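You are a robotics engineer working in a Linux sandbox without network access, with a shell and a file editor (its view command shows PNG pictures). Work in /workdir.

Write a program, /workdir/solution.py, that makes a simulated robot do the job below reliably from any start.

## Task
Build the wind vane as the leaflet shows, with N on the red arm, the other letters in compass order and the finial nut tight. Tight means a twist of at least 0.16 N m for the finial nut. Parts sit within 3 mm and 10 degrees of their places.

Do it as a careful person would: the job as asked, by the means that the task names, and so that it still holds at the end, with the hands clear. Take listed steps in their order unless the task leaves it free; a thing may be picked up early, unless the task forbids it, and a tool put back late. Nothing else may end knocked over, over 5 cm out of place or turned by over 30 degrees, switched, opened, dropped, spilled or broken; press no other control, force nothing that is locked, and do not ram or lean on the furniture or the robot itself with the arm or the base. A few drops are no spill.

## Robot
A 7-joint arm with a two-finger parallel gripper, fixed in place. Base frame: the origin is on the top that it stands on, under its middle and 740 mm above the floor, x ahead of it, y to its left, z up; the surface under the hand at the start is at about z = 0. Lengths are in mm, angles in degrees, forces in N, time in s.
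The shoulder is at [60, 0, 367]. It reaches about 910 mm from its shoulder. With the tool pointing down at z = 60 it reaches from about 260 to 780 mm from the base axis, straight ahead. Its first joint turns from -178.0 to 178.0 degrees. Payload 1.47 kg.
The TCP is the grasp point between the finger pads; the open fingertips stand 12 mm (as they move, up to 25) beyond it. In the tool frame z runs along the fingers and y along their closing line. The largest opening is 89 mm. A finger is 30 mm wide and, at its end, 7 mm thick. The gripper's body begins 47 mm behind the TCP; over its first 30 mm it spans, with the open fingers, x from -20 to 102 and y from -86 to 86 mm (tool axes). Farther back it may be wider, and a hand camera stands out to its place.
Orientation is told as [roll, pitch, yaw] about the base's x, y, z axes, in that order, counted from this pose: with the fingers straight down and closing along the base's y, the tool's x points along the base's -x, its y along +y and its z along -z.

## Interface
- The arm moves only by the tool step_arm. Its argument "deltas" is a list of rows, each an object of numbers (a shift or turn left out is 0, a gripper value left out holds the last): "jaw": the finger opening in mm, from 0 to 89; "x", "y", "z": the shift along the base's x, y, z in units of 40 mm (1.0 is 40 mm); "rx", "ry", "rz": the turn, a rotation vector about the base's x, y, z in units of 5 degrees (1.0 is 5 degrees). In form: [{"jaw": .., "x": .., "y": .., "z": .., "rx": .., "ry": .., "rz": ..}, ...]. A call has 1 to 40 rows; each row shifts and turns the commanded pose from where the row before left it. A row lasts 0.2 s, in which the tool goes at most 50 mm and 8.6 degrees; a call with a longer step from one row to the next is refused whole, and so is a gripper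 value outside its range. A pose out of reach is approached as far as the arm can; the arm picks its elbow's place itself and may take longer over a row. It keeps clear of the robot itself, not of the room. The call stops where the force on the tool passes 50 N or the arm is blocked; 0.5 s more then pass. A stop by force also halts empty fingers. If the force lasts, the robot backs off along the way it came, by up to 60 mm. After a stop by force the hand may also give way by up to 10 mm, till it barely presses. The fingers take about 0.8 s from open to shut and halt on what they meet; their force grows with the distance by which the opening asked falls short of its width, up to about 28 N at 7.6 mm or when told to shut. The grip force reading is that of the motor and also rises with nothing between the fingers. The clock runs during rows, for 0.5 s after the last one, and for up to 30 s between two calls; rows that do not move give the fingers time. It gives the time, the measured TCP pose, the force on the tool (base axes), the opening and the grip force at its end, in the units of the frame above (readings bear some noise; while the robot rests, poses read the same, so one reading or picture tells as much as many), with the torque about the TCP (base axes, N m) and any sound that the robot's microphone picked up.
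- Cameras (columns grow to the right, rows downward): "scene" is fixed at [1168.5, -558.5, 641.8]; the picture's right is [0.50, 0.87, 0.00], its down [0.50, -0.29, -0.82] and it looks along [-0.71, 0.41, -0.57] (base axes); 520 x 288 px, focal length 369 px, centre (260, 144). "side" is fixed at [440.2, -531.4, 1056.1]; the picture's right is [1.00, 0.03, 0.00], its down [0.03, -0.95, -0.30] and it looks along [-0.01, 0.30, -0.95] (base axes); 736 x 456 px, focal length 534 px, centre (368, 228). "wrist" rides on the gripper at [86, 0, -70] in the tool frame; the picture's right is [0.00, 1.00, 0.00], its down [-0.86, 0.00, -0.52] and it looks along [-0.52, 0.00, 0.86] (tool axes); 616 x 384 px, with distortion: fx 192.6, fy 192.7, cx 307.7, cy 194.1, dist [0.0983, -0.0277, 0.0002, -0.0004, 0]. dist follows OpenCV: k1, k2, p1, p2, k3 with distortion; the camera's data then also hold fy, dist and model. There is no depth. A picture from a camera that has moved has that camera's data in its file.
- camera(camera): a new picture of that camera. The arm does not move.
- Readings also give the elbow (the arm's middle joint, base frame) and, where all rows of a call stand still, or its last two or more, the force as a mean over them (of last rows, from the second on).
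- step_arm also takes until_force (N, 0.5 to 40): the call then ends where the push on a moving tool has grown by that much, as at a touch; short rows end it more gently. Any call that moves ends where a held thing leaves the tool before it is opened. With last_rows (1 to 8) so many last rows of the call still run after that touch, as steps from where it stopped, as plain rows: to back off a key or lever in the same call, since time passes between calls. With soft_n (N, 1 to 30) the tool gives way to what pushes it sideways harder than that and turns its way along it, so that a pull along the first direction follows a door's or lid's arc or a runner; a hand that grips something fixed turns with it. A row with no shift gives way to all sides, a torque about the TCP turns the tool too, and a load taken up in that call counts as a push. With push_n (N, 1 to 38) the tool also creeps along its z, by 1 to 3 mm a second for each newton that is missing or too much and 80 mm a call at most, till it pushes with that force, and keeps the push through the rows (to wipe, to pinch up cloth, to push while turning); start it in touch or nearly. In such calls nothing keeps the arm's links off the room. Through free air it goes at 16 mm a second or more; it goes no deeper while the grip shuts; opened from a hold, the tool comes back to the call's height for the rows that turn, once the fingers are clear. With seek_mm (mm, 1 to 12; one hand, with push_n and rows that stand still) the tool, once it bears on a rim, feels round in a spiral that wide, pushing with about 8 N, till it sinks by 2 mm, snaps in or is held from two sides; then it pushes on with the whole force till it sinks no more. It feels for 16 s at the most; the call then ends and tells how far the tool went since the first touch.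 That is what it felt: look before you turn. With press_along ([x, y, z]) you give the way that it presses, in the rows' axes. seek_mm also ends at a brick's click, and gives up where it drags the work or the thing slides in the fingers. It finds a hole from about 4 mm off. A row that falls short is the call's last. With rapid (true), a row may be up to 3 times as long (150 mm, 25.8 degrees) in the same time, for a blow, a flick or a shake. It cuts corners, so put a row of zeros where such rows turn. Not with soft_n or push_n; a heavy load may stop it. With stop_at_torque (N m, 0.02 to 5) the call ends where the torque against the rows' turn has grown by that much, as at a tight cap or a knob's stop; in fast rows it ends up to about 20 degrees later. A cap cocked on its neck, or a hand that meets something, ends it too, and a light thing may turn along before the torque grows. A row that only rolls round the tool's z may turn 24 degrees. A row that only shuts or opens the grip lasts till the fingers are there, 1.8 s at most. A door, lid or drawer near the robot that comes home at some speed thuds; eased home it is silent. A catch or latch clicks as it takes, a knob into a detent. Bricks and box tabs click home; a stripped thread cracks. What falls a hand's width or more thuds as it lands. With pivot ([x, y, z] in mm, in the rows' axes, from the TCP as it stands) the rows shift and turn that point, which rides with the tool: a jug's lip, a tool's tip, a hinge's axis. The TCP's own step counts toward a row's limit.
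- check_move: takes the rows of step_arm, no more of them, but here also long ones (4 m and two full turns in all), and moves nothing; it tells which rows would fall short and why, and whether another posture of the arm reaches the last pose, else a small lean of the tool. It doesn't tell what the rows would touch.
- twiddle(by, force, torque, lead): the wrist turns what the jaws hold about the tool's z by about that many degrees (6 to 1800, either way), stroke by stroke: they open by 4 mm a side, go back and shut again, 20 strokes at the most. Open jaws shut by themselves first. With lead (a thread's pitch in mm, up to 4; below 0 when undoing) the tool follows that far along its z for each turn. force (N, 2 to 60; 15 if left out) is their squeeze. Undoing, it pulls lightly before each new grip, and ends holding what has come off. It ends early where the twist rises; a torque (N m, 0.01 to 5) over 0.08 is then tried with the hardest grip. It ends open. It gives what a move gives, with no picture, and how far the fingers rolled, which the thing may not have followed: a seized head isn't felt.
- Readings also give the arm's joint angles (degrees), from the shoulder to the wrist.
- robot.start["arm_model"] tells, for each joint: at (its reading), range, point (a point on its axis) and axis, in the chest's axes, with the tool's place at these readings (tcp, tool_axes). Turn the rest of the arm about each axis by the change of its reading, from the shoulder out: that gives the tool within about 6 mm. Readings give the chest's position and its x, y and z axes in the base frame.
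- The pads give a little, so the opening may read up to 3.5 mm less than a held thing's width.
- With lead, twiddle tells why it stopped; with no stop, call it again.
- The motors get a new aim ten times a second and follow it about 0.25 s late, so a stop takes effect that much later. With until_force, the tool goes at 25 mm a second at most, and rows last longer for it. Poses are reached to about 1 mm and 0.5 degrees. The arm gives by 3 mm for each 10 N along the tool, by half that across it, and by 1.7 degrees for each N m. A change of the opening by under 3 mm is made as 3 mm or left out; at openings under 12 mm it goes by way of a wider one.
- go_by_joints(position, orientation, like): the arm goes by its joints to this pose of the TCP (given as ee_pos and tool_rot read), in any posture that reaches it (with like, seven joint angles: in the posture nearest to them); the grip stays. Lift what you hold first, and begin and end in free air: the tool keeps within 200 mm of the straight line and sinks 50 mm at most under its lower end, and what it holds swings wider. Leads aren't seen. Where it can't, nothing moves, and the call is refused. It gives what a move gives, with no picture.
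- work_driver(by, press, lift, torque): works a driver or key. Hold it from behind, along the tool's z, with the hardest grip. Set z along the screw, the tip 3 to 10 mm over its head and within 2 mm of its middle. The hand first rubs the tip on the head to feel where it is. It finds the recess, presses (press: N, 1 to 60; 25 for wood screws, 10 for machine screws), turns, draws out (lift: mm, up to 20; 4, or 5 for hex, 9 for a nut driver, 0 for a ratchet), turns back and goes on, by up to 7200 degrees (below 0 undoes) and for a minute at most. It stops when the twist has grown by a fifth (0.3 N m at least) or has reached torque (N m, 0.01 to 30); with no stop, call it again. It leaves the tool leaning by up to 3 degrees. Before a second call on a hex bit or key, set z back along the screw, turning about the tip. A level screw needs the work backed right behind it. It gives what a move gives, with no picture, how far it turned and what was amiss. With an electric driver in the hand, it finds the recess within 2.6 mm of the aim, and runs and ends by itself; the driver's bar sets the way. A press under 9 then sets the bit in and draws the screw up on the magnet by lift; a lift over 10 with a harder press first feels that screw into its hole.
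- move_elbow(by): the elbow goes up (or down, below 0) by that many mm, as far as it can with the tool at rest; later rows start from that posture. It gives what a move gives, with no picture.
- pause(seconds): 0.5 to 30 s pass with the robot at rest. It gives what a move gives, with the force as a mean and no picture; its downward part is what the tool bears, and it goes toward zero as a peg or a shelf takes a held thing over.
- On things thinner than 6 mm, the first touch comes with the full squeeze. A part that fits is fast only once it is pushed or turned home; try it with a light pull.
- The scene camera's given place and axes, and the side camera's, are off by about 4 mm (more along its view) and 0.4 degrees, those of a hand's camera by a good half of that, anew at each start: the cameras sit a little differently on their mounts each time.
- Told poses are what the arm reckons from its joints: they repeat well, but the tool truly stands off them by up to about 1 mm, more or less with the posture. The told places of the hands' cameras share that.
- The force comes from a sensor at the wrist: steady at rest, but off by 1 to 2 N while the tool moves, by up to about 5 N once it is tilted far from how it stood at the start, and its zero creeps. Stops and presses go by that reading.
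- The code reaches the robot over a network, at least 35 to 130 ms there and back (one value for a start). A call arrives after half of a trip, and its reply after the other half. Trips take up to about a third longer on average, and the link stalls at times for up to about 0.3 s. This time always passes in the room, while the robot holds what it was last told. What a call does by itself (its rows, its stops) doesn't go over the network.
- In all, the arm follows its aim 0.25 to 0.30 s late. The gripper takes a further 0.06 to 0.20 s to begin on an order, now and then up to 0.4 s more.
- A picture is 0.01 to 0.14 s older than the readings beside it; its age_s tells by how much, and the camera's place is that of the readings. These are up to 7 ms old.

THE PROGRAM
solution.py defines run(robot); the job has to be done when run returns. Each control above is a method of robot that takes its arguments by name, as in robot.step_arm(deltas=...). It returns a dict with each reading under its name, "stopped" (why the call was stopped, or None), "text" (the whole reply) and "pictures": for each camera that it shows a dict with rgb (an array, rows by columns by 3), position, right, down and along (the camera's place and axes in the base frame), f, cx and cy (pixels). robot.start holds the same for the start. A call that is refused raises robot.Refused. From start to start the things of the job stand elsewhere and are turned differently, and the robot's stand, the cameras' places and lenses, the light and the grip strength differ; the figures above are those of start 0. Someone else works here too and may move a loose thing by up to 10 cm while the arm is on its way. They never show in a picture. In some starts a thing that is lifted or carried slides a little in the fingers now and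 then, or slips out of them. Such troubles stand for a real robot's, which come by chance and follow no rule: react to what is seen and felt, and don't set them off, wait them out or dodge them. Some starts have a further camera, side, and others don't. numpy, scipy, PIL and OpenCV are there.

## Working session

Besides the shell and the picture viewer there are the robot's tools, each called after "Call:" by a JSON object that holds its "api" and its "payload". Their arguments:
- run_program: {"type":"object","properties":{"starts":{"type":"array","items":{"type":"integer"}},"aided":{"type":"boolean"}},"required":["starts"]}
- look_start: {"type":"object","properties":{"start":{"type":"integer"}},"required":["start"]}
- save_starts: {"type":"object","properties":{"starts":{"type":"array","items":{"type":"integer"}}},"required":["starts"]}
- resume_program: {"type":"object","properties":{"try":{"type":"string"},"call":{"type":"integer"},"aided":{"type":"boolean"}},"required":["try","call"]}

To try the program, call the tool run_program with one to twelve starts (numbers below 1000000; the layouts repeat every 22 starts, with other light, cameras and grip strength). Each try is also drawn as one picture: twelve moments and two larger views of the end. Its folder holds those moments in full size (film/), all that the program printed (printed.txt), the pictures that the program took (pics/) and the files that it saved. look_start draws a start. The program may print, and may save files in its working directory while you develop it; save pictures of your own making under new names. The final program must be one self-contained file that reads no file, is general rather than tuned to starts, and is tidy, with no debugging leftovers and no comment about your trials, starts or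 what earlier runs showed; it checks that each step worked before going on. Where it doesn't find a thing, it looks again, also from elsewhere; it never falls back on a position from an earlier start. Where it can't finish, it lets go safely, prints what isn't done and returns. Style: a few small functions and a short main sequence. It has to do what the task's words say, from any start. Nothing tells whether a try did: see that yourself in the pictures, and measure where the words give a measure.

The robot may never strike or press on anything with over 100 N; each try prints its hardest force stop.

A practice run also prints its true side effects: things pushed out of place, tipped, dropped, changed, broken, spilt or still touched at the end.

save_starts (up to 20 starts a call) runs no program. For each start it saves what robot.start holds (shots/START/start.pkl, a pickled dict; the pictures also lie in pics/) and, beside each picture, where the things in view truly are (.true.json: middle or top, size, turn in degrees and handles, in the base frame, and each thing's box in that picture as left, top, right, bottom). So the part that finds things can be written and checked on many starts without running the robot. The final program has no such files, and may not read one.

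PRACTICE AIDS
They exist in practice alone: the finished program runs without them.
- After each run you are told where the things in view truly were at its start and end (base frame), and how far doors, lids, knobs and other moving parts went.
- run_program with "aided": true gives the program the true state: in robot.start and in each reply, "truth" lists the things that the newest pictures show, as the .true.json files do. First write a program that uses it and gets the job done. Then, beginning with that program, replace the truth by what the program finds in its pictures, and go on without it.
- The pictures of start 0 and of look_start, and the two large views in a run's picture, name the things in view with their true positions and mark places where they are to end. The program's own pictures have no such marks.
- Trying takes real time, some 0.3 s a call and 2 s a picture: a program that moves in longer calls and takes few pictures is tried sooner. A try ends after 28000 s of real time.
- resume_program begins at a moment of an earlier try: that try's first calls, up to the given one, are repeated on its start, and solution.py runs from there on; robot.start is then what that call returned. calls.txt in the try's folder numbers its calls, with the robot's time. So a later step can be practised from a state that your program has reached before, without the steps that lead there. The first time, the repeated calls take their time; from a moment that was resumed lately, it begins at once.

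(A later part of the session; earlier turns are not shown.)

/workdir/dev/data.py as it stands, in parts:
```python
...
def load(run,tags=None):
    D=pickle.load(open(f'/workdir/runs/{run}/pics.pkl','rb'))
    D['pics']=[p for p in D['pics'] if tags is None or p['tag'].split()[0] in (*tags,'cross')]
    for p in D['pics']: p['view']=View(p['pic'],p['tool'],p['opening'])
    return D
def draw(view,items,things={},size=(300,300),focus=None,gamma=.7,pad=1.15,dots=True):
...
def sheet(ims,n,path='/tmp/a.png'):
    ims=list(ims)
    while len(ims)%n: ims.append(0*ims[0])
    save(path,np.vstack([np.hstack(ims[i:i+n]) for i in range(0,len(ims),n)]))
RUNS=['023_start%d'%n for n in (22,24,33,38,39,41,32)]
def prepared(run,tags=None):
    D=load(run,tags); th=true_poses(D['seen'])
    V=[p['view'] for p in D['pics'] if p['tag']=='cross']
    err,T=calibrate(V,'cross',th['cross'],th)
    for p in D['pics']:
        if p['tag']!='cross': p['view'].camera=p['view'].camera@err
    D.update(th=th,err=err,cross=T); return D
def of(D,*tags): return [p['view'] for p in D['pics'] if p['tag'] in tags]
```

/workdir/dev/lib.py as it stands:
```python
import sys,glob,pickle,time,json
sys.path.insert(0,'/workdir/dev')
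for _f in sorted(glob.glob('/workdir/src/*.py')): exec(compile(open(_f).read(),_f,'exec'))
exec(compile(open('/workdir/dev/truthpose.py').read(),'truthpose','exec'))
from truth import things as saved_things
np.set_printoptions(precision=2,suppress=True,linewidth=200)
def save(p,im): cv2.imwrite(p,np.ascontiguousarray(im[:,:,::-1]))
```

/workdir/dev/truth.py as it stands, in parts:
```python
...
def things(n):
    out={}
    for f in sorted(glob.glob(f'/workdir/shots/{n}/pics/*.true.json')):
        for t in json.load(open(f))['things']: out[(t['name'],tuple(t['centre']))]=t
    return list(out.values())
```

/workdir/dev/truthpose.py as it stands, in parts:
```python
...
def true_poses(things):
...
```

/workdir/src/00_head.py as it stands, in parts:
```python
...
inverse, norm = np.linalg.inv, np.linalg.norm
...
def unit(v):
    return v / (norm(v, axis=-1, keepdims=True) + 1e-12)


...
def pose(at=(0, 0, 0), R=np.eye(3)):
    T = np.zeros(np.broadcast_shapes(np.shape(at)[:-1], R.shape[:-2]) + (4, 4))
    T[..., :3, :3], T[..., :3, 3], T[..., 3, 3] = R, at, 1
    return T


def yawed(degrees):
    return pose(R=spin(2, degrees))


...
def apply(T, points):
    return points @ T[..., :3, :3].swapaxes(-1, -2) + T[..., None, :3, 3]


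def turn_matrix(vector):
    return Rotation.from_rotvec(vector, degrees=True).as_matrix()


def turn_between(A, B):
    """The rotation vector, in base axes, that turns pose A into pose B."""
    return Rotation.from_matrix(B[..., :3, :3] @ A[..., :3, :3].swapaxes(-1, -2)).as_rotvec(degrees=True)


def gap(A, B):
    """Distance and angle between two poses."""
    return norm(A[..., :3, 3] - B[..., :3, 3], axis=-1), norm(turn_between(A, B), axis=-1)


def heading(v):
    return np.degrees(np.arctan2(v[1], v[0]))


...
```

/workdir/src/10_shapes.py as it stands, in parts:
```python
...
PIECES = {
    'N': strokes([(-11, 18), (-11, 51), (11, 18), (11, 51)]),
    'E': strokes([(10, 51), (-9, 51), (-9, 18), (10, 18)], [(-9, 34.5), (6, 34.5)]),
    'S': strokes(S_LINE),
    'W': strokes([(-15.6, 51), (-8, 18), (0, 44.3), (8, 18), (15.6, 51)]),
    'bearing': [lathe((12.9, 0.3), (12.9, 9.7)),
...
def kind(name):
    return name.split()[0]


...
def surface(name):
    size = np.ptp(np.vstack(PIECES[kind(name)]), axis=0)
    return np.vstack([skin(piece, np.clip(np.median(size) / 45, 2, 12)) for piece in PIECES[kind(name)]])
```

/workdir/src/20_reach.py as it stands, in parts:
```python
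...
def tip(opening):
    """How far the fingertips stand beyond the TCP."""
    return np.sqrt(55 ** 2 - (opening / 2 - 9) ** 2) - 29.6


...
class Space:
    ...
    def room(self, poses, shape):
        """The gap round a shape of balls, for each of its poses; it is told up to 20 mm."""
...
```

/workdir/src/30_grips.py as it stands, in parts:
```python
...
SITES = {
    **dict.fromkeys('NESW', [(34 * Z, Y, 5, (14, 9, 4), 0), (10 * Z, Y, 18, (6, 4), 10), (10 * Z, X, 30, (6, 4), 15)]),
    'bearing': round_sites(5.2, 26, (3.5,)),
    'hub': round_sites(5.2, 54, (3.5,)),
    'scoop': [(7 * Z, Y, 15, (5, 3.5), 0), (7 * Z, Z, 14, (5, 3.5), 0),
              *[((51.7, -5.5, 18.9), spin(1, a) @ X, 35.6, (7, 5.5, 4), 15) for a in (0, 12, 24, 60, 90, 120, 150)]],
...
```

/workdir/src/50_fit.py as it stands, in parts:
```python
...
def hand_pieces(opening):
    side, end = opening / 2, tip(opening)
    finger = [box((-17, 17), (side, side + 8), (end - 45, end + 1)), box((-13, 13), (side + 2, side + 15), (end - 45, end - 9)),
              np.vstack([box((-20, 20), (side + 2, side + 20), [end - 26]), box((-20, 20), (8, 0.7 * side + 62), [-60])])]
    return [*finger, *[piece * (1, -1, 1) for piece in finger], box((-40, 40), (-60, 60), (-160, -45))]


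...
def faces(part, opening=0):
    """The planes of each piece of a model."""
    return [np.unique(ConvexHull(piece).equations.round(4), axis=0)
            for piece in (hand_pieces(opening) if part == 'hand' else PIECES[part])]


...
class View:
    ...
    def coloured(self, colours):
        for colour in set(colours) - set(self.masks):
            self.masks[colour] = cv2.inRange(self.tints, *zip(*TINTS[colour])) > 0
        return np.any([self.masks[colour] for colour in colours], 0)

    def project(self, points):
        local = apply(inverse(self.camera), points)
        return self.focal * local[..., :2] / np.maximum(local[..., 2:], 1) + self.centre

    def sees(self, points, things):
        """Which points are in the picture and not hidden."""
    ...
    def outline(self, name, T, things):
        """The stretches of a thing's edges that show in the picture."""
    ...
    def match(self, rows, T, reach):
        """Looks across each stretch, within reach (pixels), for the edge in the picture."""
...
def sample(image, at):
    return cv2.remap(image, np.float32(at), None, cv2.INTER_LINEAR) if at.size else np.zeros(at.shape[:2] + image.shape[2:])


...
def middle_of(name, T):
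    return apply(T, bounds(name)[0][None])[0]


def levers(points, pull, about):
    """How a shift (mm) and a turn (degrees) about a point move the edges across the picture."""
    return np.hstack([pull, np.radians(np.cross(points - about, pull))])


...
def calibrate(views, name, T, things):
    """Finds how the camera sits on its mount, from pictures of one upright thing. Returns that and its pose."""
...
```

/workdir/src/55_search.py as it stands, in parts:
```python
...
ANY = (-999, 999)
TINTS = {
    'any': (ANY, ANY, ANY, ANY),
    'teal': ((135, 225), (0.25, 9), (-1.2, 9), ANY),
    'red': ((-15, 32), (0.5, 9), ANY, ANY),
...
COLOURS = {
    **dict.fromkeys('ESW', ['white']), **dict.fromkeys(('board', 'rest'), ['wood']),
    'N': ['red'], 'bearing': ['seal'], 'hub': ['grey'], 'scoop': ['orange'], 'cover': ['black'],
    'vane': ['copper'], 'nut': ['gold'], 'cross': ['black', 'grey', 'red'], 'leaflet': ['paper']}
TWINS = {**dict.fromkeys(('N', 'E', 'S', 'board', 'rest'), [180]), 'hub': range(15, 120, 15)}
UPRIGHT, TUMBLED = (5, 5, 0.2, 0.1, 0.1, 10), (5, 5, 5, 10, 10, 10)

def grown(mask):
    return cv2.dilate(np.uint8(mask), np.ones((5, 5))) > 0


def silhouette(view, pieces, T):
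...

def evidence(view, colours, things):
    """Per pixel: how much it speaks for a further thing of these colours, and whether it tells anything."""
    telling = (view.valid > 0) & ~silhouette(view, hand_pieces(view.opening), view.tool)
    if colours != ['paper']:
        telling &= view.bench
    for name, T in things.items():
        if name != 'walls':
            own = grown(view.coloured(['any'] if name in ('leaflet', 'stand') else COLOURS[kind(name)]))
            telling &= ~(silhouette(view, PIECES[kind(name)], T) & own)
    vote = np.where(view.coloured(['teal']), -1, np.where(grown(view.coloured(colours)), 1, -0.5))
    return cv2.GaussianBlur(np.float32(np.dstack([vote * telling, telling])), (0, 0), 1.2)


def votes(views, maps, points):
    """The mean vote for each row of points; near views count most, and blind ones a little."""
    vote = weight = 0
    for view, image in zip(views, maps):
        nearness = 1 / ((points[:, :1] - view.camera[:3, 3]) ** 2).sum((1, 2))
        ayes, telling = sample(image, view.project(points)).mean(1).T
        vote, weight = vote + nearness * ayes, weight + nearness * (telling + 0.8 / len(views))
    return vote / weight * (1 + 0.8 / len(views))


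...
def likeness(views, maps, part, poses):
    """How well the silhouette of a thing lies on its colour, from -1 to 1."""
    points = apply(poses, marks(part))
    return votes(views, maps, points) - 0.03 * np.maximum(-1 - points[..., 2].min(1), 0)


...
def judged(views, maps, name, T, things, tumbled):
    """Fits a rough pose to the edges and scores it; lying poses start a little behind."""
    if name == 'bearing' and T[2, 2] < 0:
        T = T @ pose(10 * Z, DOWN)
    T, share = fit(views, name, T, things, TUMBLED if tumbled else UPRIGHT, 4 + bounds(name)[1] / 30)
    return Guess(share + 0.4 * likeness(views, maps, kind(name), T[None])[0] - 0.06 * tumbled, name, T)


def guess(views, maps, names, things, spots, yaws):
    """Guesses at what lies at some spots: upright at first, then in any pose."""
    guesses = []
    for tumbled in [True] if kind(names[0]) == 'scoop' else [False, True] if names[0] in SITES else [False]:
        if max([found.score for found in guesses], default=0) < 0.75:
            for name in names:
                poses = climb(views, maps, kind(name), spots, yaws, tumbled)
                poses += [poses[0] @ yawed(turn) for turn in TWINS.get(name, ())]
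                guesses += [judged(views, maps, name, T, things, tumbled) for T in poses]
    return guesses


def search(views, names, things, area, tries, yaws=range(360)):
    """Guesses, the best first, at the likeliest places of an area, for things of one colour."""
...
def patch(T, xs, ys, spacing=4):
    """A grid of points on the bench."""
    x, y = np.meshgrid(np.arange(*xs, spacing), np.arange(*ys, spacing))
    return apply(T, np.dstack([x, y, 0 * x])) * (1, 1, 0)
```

View /tmp/a.png

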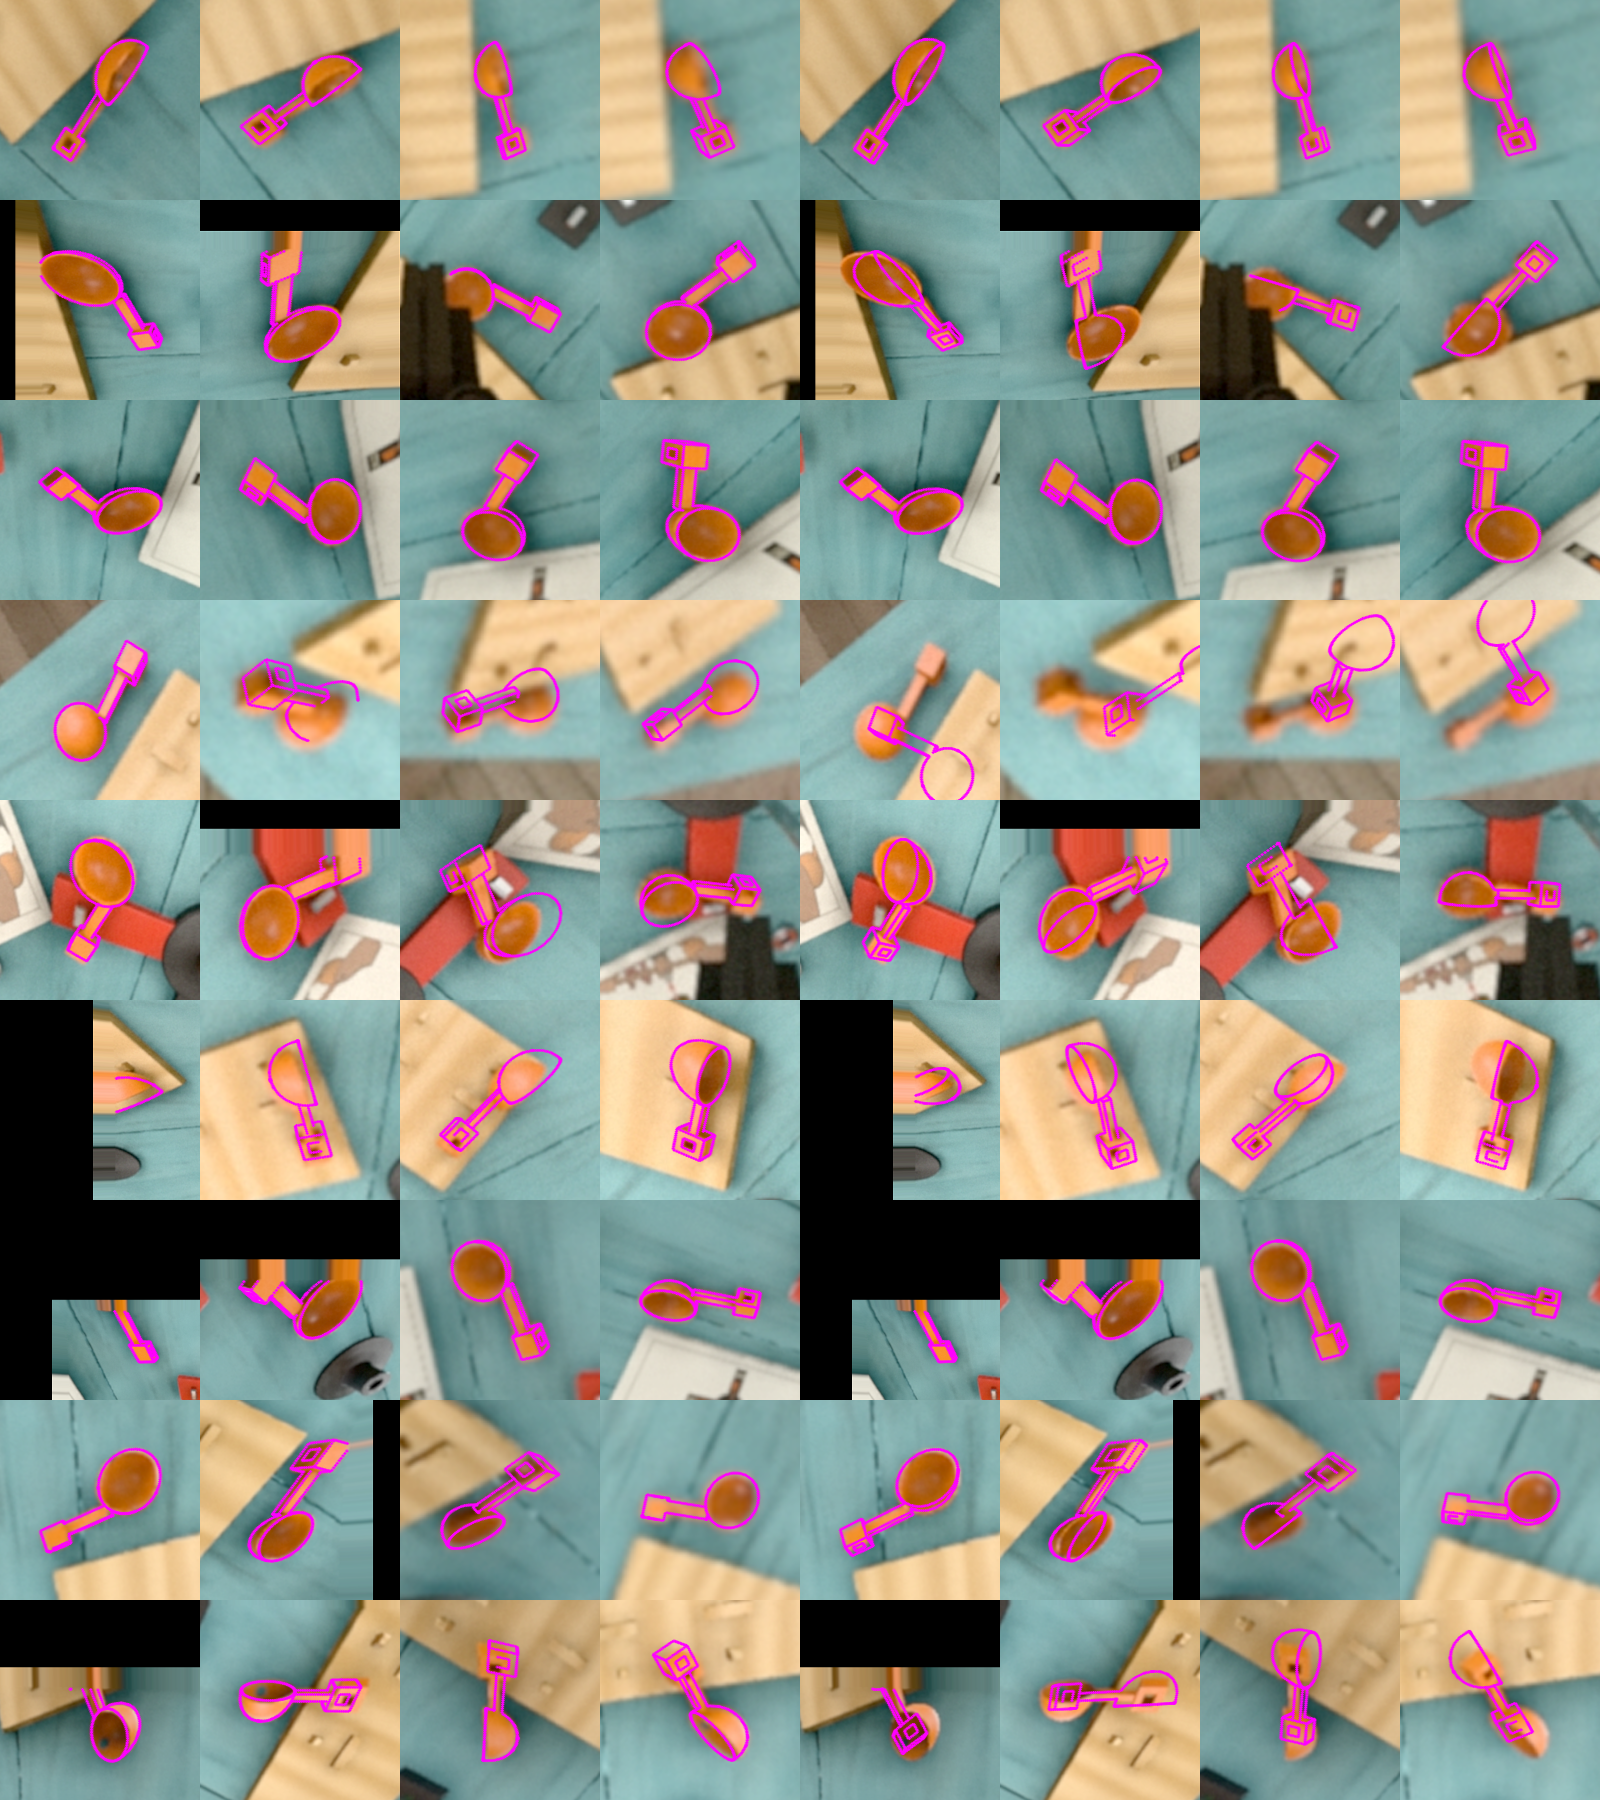

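```bash
cd /workdir && cat > /tmp/h.py <<'E'
exec(open('/workdir/dev/data.py').read())
def resect(v,th,reach=8):
    C0=v.camera; tw=np.zeros(6); S=np.diag(np.power([10,10,10,2,2,2],-2.))
    for width in np.geomspace(reach,1.1,10):
        M=[v.match(v.outline(k,T,th),T,width) for k,T in th.items() if k not in('stand',)]
        f=Match(*map(np.concatenate,zip(*M))); C=v.camera
        J=-levers(f.points,f.pull,C[:3,3])@np.kron(np.eye(2),C[:3,:3]); w=f.weight*f.support/(4*width**2)
        tw+=np.linalg.solve(J.T*w@J+S,J.T*w@f.miss-S@tw); v.camera=C0@pose(tw[:3],turn_matrix(tw[3:]))
    v.camera=C0; return tw,f.weight@f.support/f.support.sum()
for r in sys.argv[1:]:
    D=prepared('023_start'+r,('survey','low')); th={k:T for k,T in D['th'].items() if kind(k)!='scoop'}
    print(r,'err',D['err'][:3,3],turn_between(pose(),D['err']),'cross',(inverse(D['th']['cross'])@D['cross'])[:3,3],turn_between(D['th']['cross'],D['cross']))
    p=D['pics'][0]['pic']; print({k:p[k] for k in('f','fy','cx','cy','dist','age_s')})
    for p in D['pics']:
        tw,s=resect(p['view'],th); print('  ',p['tag'],tw,round(s,2),p['pic']['age_s'])
E
python /tmp/h.py 33 39
```

```text
33 err [-0.59 -1.53 -2.21] [-0.58 -0.59  0.62] cross [ 0.41 -0.4   0.04] [-0.04 -0.07 -1.18]
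{'f': 192.6, 'fy': 192.7, 'cx': 307.7, 'cy': 194.1, 'dist': array([ 0.1 , -0.03,  0.  , -0.  ,  0.  ]), 'age_s': 0.089}
   survey [-2.5   3.31  1.62  0.82  0.64 -0.72] 0.52 0.089
   survey [-1.43  4.57  1.35  0.8   0.62 -0.82] 0.48 0.085
   survey [ 2.06 -1.24  1.91  0.25  0.26 -0.87] 0.53 0.086
   survey [-0.41  0.91  1.02  0.26  0.51 -0.72] 0.57 0.099
   survey [-3.55  2.82  3.55  0.57  0.91 -0.62] 0.56 0.096
   low [-0.1   0.54  0.89  0.36  0.59 -0.91] 0.54 0.089
   low [ 1.15 -3.11  0.8  -0.27  0.13 -0.97] 0.53 0.078
   low [-2.    2.58  1.06  0.69  0.69 -0.78] 0.55 0.088
   low [-1.47  0.61  0.67  0.45  0.54 -0.73] 0.5 0.094
   low [ 3.    1.09 -0.45  0.23 -0.05 -0.94] 0.52 0.082
   low [ 1.47  4.74  0.39  0.86  0.22 -1.07] 0.56 0.079
   low [ 1.67  6.36  3.68  1.52  0.01 -0.85] 0.64 0.102
   low [ 1.39  2.9   2.5   0.74  0.28 -1.  ] 0.55 0.091
   cross [-2.13  0.77  0.98  0.29  0.66 -0.78] 0.56 0.105
   cross [-2.28  1.29  0.25  0.49  0.57 -0.78] 0.55 0.081
   cross [-0.89  0.7   0.67  0.35  0.7  -1.02] 0.55 0.082
   cross [-1.33  3.68  1.41  0.88  0.58 -0.74] 0.5 0.098
39 err [ 1.49 -1.18 -4.46] [-0.18 -0.18  0.21] cross [0.51 0.08 0.17] [-0.07 -0.07 -0.79]
{'f': 192.6, 'fy': 192.7, 'cx': 307.7, 'cy': 194.1, 'dist': array([ 0.1 , -0.03,  0.  , -0.  ,  0.  ]), 'age_s': 0.031}
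   survey [-1.92  1.17  3.05  0.32  0.35 -0.51] 0.65 0.031
   survey [-3.01  0.04  0.15  0.07  0.51 -0.45] 0.64 0.013
   survey [-5.03 -1.48  2.33 -0.12  0.77 -0.59] 0.62 0.02
   survey [-0.62  3.11  2.81  0.33  0.47 -0.63] 0.66 0.023
   survey [ 0.69  2.74  1.9   0.32  0.42 -0.63] 0.62 0.043
   low [-0.31  2.87  3.92  0.83  0.22 -0.62] 0.58 0.037
   low [-3.35  1.09  0.23  0.25  0.78 -0.51] 0.67 0.027
   low [-3.44  5.78  1.7   1.11  0.96 -0.78] 0.67 0.021
   low [ 0.25  1.56  0.96  0.36  0.19 -0.64] 0.64 0.038
   low [-2.66  0.64  1.13  0.23  0.64 -0.49] 0.65 0.044
   low [-0.82  2.48  0.1   0.28  0.47 -0.41] 0.58 0.018
   low [-4.69 -1.36  1.73 -0.31  1.07 -0.62] 0.61 0.013
   low [-5.17  1.56  2.99  0.09  1.13 -0.58] 0.62 0.04
   cross [-2.34  0.72  1.12  0.09  0.5  -0.56] 0.61 0.017
   cross [-1.71 -0.44  1.11  0.04  0.47 -0.53] 0.66 0.042
   cross [-0.4  -0.17  0.81  0.18  0.28 -0.65] 0.63 0.026
   cross [-1.33  0.49  1.22  0.23  0.53 -0.5 ] 0.59 0.014
```

```bash
cd /workdir && cat > /tmp/h.py <<'E'
exec(open('/workdir/dev/data.py').read())
ims=[]
for r in RUNS:
    D=load(r,('survey','low')); th=true_poses(D['seen']); V=of(D,'survey','low','cross'); told=[v.camera for v in V]
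    for sub in (V,V[::2],V[1::2]):
        for v,c in zip(V,told): v.camera=c
        e,T=calibrate(sub,'cross',th['cross'],{k:v for k,v in th.items() if kind(k)=='scoop'})
        print(r[4:],e[:3,3],turn_between(pose(),e),'cross',(inverse(th['cross'])@T)[:3,3],turn_between(th['cross'],T)[2].round(2),'tcp',apply(D['mount']@e@inverse(D['mount']),np.array([[0,0,20.]]))[0]-20*Z)
        if sub is V:
            best=max(V,key=lambda v:v.coloured(['teal'])[300:380,420:500].mean())
            g=(np.mgrid[0:260,0:260].transpose(1,2,0)-130)/8
            P=np.dstack([np.full((260,260),16.),g[...,1],tip(0)-8-g[...,0]])
            im=sample(best.rgb,best.project(apply(best.tool,P))).copy(); im[130-64,::3]=255; im[::3,130]=255; im[::3,130-56]=255; im[::3,130+56]=255
            ims.append(im)
sheet(ims,7)
E
python /tmp/h.py
```

```text
start22 [ 0.52 -0.21 -2.79] [-0.13  0.02  0.19] cross [-0.25 -0.25  0.39] -0.09 tcp [ 1.41  0.48 -2.48]
start22 [ 0.42 -0.28 -2.95] [-0.17  0.03  0.19] cross [-0.31 -0.18  0.53] -0.07 tcp [ 1.49  0.41 -2.64]
start22 [ 0.64 -0.68 -2.1 ] [-0.07  0.09  0.07] cross [-0.29 -0.29 -0.79] 0.03 tcp [ 1.57  0.79 -1.55]
start24 [1.02 0.51 0.85] [-0.19  0.09 -0.11] cross [0.53 0.39 0.73] -0.06 tcp [-1.18  1.27  0.18]
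start24 [ 0.72 -0.05  0.78] [-0.25  0.18 -0.13] cross [0.42 0.37 0.38] -0.0 tcp [-0.76  1.16  0.31]
start24 [1.1  0.68 0.86] [-0.18  0.06 -0.11] cross [0.58 0.33 0.69] -0.08 tcp [-1.3   1.27  0.12]
start33 [-2.38  0.04 -1.12] [-0.13  0.07 -0.11] cross [ 0.51 -0.5   0.1 ] -0.1 tcp [ 0.35 -2.17 -1.17]
start33 [-2.89  0.18 -1.45] [-0.1   0.1  -0.13] cross [ 0.78 -0.6  -0.02] -0.04 tcp [ 0.45 -2.61 -1.49]
start33 [-2.05  0.06 -1.24] [-0.15  0.04 -0.09] cross [ 0.42 -0.47  0.16] -0.13 tcp [ 0.36 -1.93 -1.32]
start38 [-0.86  2.06 -2.74] [-0.1  -0.02 -0.08] cross [-0.4   0.24  0.76] -0.02 tcp [-0.51 -0.86 -3.56]
start38 [-0.83  1.97 -2.55] [-0.03 -0.07 -0.  ] cross [-0.39  0.22  0.08] -0.09 tcp [-0.41 -0.97 -3.24]
start38 [-0.88  1.88 -3.  ] [-0.19 -0.01 -0.14] cross [-0.42  0.16  0.99] -0.0 tcp [-0.37 -0.82 -3.83]
start39 [-0.04 -0.7  -3.97] [-0.11  0.3  -0.36] cross [ 0.67 -0.07  0.59] 0.02 tcp [ 2.47  0.77 -3.2 ]
start39 [ 0.29 -0.42 -4.18] [-0.1   0.26 -0.34] cross [0.66 0.05 1.05] -0.03 tcp [ 2.37  1.02 -3.51]
start39 [ 0.01 -0.36 -4.31] [-0.1   0.24 -0.37] cross [ 0.78 -0.21  0.72] -0.01 tcp [ 2.38  0.7  -3.66]
start41 [-0.01 -3.74  0.09] [-0.33  0.19 -0.28] cross [0.57 0.19 0.8 ] -0.05 tcp [2.63 0.51 1.52]
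start41 [-0.19 -3.81  0.09] [-0.32  0.22 -0.3 ] cross [0.53 0.18 0.57] 0.02 tcp [2.72 0.41 1.57]
start41 [ 0.11 -3.8   0.16] [-0.37  0.15 -0.23] cross [0.59 0.19 0.86] -0.13 tcp [2.59 0.54 1.54]
start32 [0.68 0.72 0.02] [ 0.09 -0.13 -0.13] cross [ 0.2  -0.59  0.03] -0.09 tcp [-0.48  0.47 -0.22]
start32 [ 0.28  0.01 -0.  ] [ 0.01 -0.06 -0.13] cross [ 0.2  -0.48 -0.6 ] -0.02 tcp [0.01 0.22 0.01]
start32 [0.72 0.96 0.12] [ 0.12 -0.16 -0.13] cross [ 0.29 -0.58  0.13] -0.14 tcp [-0.68  0.44 -0.21]
```

View /tmp/a.png

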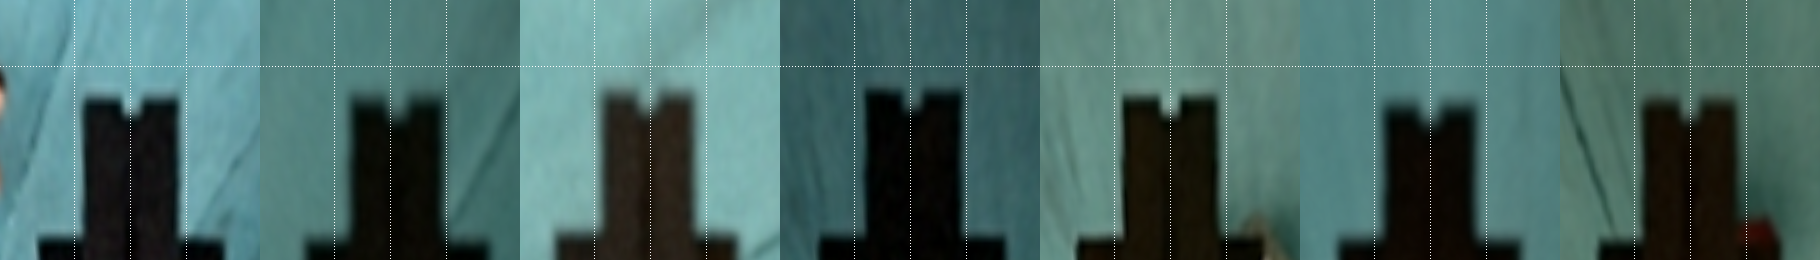

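```bash
cd /workdir && python - <<'E'
s=open('src/55_search.py').read()
a=s.index("def evidence("); b=s.index("def votes(")
s=s[:a]+'''def evidence(view, colours, things):
    """Per pixel: how much it speaks for a further thing of these colours, and whether it tells anything."""
    sought = grown(view.coloured(colours)) & ~view.coloured(['teal'])
    telling = (view.valid > 0) & ~silhouette(view, hand_pieces(view.opening), view.tool)
    if colours != ['paper']:
        telling &= view.bench
    for name, T in things.items():
        if name in ('leaflet', 'stand'):
            telling &= ~silhouette(view, PIECES[name], T)
        elif name != 'walls':
            telling &= ~(silhouette(view, PIECES[kind(name)], T) & grown(view.coloured(COLOURS[kind(name)])) & sought)
    return cv2.GaussianBlur(np.float32(np.dstack([np.where(sought, 1, -1) * telling, telling])), (0, 0), 1.2)


'''+s[b:]
s=s.replace("    'any': (ANY, ANY, ANY, ANY),\n","")
a=s.index("TWINS = "); b=s.index("UPRIGHT, TUMBLED")
s=s[:a]+'''# Turns that leave a thing's silhouette much the same.
TWINS = {**dict.fromkeys(('N', 'E', 'S', 'board', 'rest'), yawed([180])), 'hub': yawed(range(15, 120, 15)),
         'scoop': pose(7 * Z, turn_matrix(np.outer(range(45, 360, 45), unit(np.array([52, 0, 12]))))) @ pose(-7 * Z)}
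'''+s[b:]
s=s.replace("poses += [poses[0] @ yawed(turn) for turn in TWINS.get(name, ())]","poses += [poses[0] @ turn for turn in TWINS.get(kind(name), ())]")
s=s.replace("if names[0] in SITES else","if kind(names[0]) in SITES else")
s+='''

LOOKALIKES = [[['board'], ['rest']], [['N'], ['vane'], ['nut'], ['scoop 1', 'scoop 2', 'scoop 3']],
              [['E', 'S', 'W'], ['hub'], ['cover']], [['bearing']]]


def discover(views, wanted, things, area, spare=2, least=0.45):
    """Searches an area for some things, those of strong colours first; returns the poses of those found."""
    found = {}
    for group in LOOKALIKES:
        guesses, known = [], {**things, **found}
        for names in filter(None, ([name for name in names if name in wanted] for names in group)):
            guesses += search(views, sorted(set(map(kind, names))), known, area, len(names) + spare)
        for score, part, T in sorted(guesses, key=lambda guess: -guess.score):
            names = [name for name in wanted if kind(name) == part and name not in found]
            if names and score > least and not any(overlap(part, T, *other) for other in found.items()):
                found[names[0]] = T
                SCORES[names[0]] = score
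    return found


SCORES = {}


def overlap(name, T, other, U):
    """Whether two things would take up the same room."""
    inside = [(apply(inverse(U) @ T, surface(name)) @ planes[:, :3].T + planes[:, 3]).max(1) < 1 for planes in faces(kind(other))]
    return np.any(inside, 0).mean() > (0.25 if kind(other) not in SITES else 0.08)
'''
open('src/55_search.py','w').write(s)
s=open('dev/data.py').read()
s=s.replace("(*tags,'cross')","(*tags,'cross','survey','low')").replace("if p['tag']=='cross']","if p['tag'] in('cross','survey','low')]").replace("if p['tag']!='cross':","if p['tag'] not in('cross','survey','low'):")
open('dev/data.py','w').write(s)
E
cat > /tmp/f.py <<'E'
exec(open('/workdir/dev/data.py').read())
def err(name,T,th):
    k=min([k for k in th if kind(k)==kind(name)],key=lambda k:norm(middle_of(k,th[k])-middle_of(k,T)),default=None)
    if k is None: return 'none'
    d=norm(middle_of(k,th[k])-middle_of(k,T)); a=gap(T,th[k])[1]
    if kind(k) in ('bearing','cover','nut'): a=np.degrees(np.arccos(T[2,2].clip(-1,1)))
    if kind(k)=='hub': a=abs((a+60)%120-60)
    return f'{d:.0f}/{a:.0f}'
ALL=[n for g in LOOKALIKES for m in g for n in m]
for r in RUNS[int(sys.argv[1])::2]:
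    D=prepared(r,()); th=D['th']; C=D['cross']; things={'stand':pose(),'cross':C}; t=time.time()
    things['leaflet']=search(of(D,'survey'),['leaflet'],things,patch(C,(-400,400),(150,480),8),1,yaws=heading(C[:3,0])+np.arange(-45,45))[0].pose
    F=discover(of(D,'low','cross','survey'),ALL,things,patch(C,(-500,540),(-240,390)))
    print(r,f'{time.time()-t:.0f}s',*[f'{k} {SCORES[k]:.2f} {err(k,F[k],th)} |' if k in F else k+' MISSING |' for k in ALL],flush=True)
E
python /tmp/f.py 0 > /tmp/a.txt 2>&1 & python /tmp/f.py 1 > /tmp/b.txt 2>&1; wait; cat /tmp/a.txt /tmp/b.txt
```

```text
023_start22 32s board 0.97 0/0 | rest 0.91 1/180 | N 0.94 0/1 | vane MISSING | nut 1.02 1/0 | scoop 1 0.93 2/11 | scoop 2 0.88 1/2 | scoop 3 0.88 1/4 | E 0.98 0/0 | S 0.94 1/0 | W 0.98 1/179 | hub 0.84 1/0 | cover 0.98 1/0 | bearing 0.84 1/0 |
023_start33 32s board 0.79 1/0 | rest 0.96 1/0 | N 0.79 1/1 | vane MISSING | nut 0.85 1/0 | scoop 1 0.82 1/29 | scoop 2 0.67 1/5 | scoop 3 0.56 3/2 | E 0.83 1/0 | S 0.51 337/140 | W 0.89 1/180 | hub 0.70 1/0 | cover 0.88 1/0 | bearing 0.74 1/0 |
023_start39 28s board 0.91 1/0 | rest 0.89 0/0 | N 1.01 0/0 | vane MISSING | nut 1.03 1/0 | scoop 1 0.86 1/4 | scoop 2 0.84 1/2 | scoop 3 0.82 1/22 | E 0.98 1/0 | S 0.97 1/1 | W 0.98 1/0 | hub 0.89 0/1 | cover 0.96 78/0 | bearing 0.99 1/0 |
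023_start32 28s board 0.89 1/0 | rest 0.77 1/180 | N 0.85 1/0 | vane 0.70 2/4 | nut 1.02 2/0 | scoop 1 0.87 1/3 | scoop 2 0.87 2/3 | scoop 3 0.86 1/30 | E 0.93 1/1 | S 0.93 1/1 | W 0.90 1/180 | hub 0.86 0/1 | cover 0.97 1/0 | bearing 0.94 1/0 |
023_start24 28s board 0.97 1/0 | rest 0.98 1/0 | N 0.80 1/0 | vane 0.83 2/1 | nut 0.89 1/0 | scoop 1 0.85 1/4 | scoop 2 0.80 1/24 | scoop 3 0.78 1/3 | E 0.88 1/1 | S 0.84 1/1 | W 0.79 1/0 | hub 0.78 1/1 | cover 0.79 1/0 | bearing 0.91 1/0 |
023_start38 28s board 0.90 1/0 | rest 0.76 2/0 | N 0.87 1/1 | vane 0.86 2/1 | nut 1.00 1/0 | scoop 1 0.89 1/2 | scoop 2 0.85 2/3 | scoop 3 0.78 2/3 | E 0.95 1/0 | S 0.94 1/0 | W 0.96 1/0 | hub 0.80 1/2 | cover 0.92 0/0 | bearing 0.99 1/0 |
023_start41 28s board 0.92 1/1 | rest 0.80 0/0 | N 0.78 1/0 | vane 0.83 3/1 | nut 0.86 1/0 | scoop 1 0.82 1/4 | scoop 2 0.81 1/32 | scoop 3 0.79 1/4 | E 0.91 1/0 | S 0.86 0/0 | W 0.88 1/180 | hub 0.78 78/4 | cover 0.78 2/0 | bearing 0.69 1/0 |
```

```bash
cd /workdir && cat > /tmp/g.py <<'E'
exec(open('/workdir/dev/data.py').read())
ims=[]
for r,k in (('023_start22','vane'),('023_start33','vane'),('023_start39','vane'),('023_start33','S')):
    D=prepared(r,()); th=D['th']; C=D['cross']; things={'stand':pose(),'cross':C}
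    things['leaflet']=search(of(D,'survey'),['leaflet'],things,patch(C,(-400,400),(150,480),8),1,yaws=heading(C[:3,0])+np.arange(-45,45))[0].pose
    V=of(D,'low','cross','survey'); area=patch(C,(-500,540),(-240,390))
    things.update(discover(V,['board','rest']+(['N','nut','vane','scoop 1','scoop 2','scoop 3'] if k=='S' else []),things,area))
    G=search(V,[k],things,area,5)
    print(r,[(round(g.score,2),gap(g.pose,th[k])[0].round(),gap(g.pose,th[k])[1].round()) for g in G[:5]])
    maps=[evidence(v,COLOURS[k],things) for v in V]; area=patch(C,(-500,540),(-240,390),1.7)
    hot=np.max([[votes(V,maps,row[:,None]+h*Z) for row in area] for h in (8,20)],0)
    ims.append(np.uint8(np.dstack([hot.clip(0,1),hot.clip(0,1),hot.clip(0,1)-.3*hot.clip(-1,0)])*255)[::-1])
    seed=middle_of(k,th[k])*(1,1,0)
    blur=[norm(view.camera[:3, 3] - seed) / (sample(image, view.project(seed[None, None]))[0, 0, 1] + 0.3 * view.sees(seed[None], {})[0] + 0.01) for view, image in zip(V, maps)]
    v4,m4=[[items[i] for i in np.argsort(blur)[:4]] for items in (V, maps)]
    print(judged(v4,m4,k,th[k],things,False).score,likeness(v4,m4,k,th[k][None]))
    for v,m in list(zip(v4,m4))[:2]:
        a=draw(v,[],focus=(k,th[k]),size=(306,371)); rgb=v.rgb; v.rgb=np.uint8(np.dstack([m[...,0]]*3)*127+128); b=draw(v,[],focus=(k,th[k]),size=(306,371)); v.rgb=rgb
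        ims.append(np.hstack([a,b]))
sheet(ims,3)
E
python /tmp/g.py | sed 's/np.float64//g'
```

```text
023_start22 [((0.96), (3.0), (0.0)), ((0.94), (3.0), (0.0)), ((0.64), (14.0), (0.0)), ((0.63), (15.0), (0.0)), ((0.47), (113.0), (165.0))]
0.932397182658548 [0.73]
023_start33 [((0.71), (2.0), (1.0)), ((0.67), (3.0), (4.0)), ((0.51), (76.0), (173.0)), ((0.33), (455.0), (116.0)), ((0.33), (481.0), (125.0))]
0.7759278279192965 [0.65]
023_start39 [((0.85), (2.0), (1.0)), ((0.59), (14.0), (1.0)), ((0.43), (72.0), (15.0)), ((0.38), (61.0), (15.0)), ((0.37), (69.0), (20.0))]
0.8615723304328665 [0.56]
023_start33 [((0.73), (213.0), (152.0)), ((0.73), (213.0), (28.0)), ((0.73), (213.0), (28.0)), ((0.69), (213.0), (152.0)), ((0.68), (213.0), (28.0))]
0.7962902549667824 [0.76]
```

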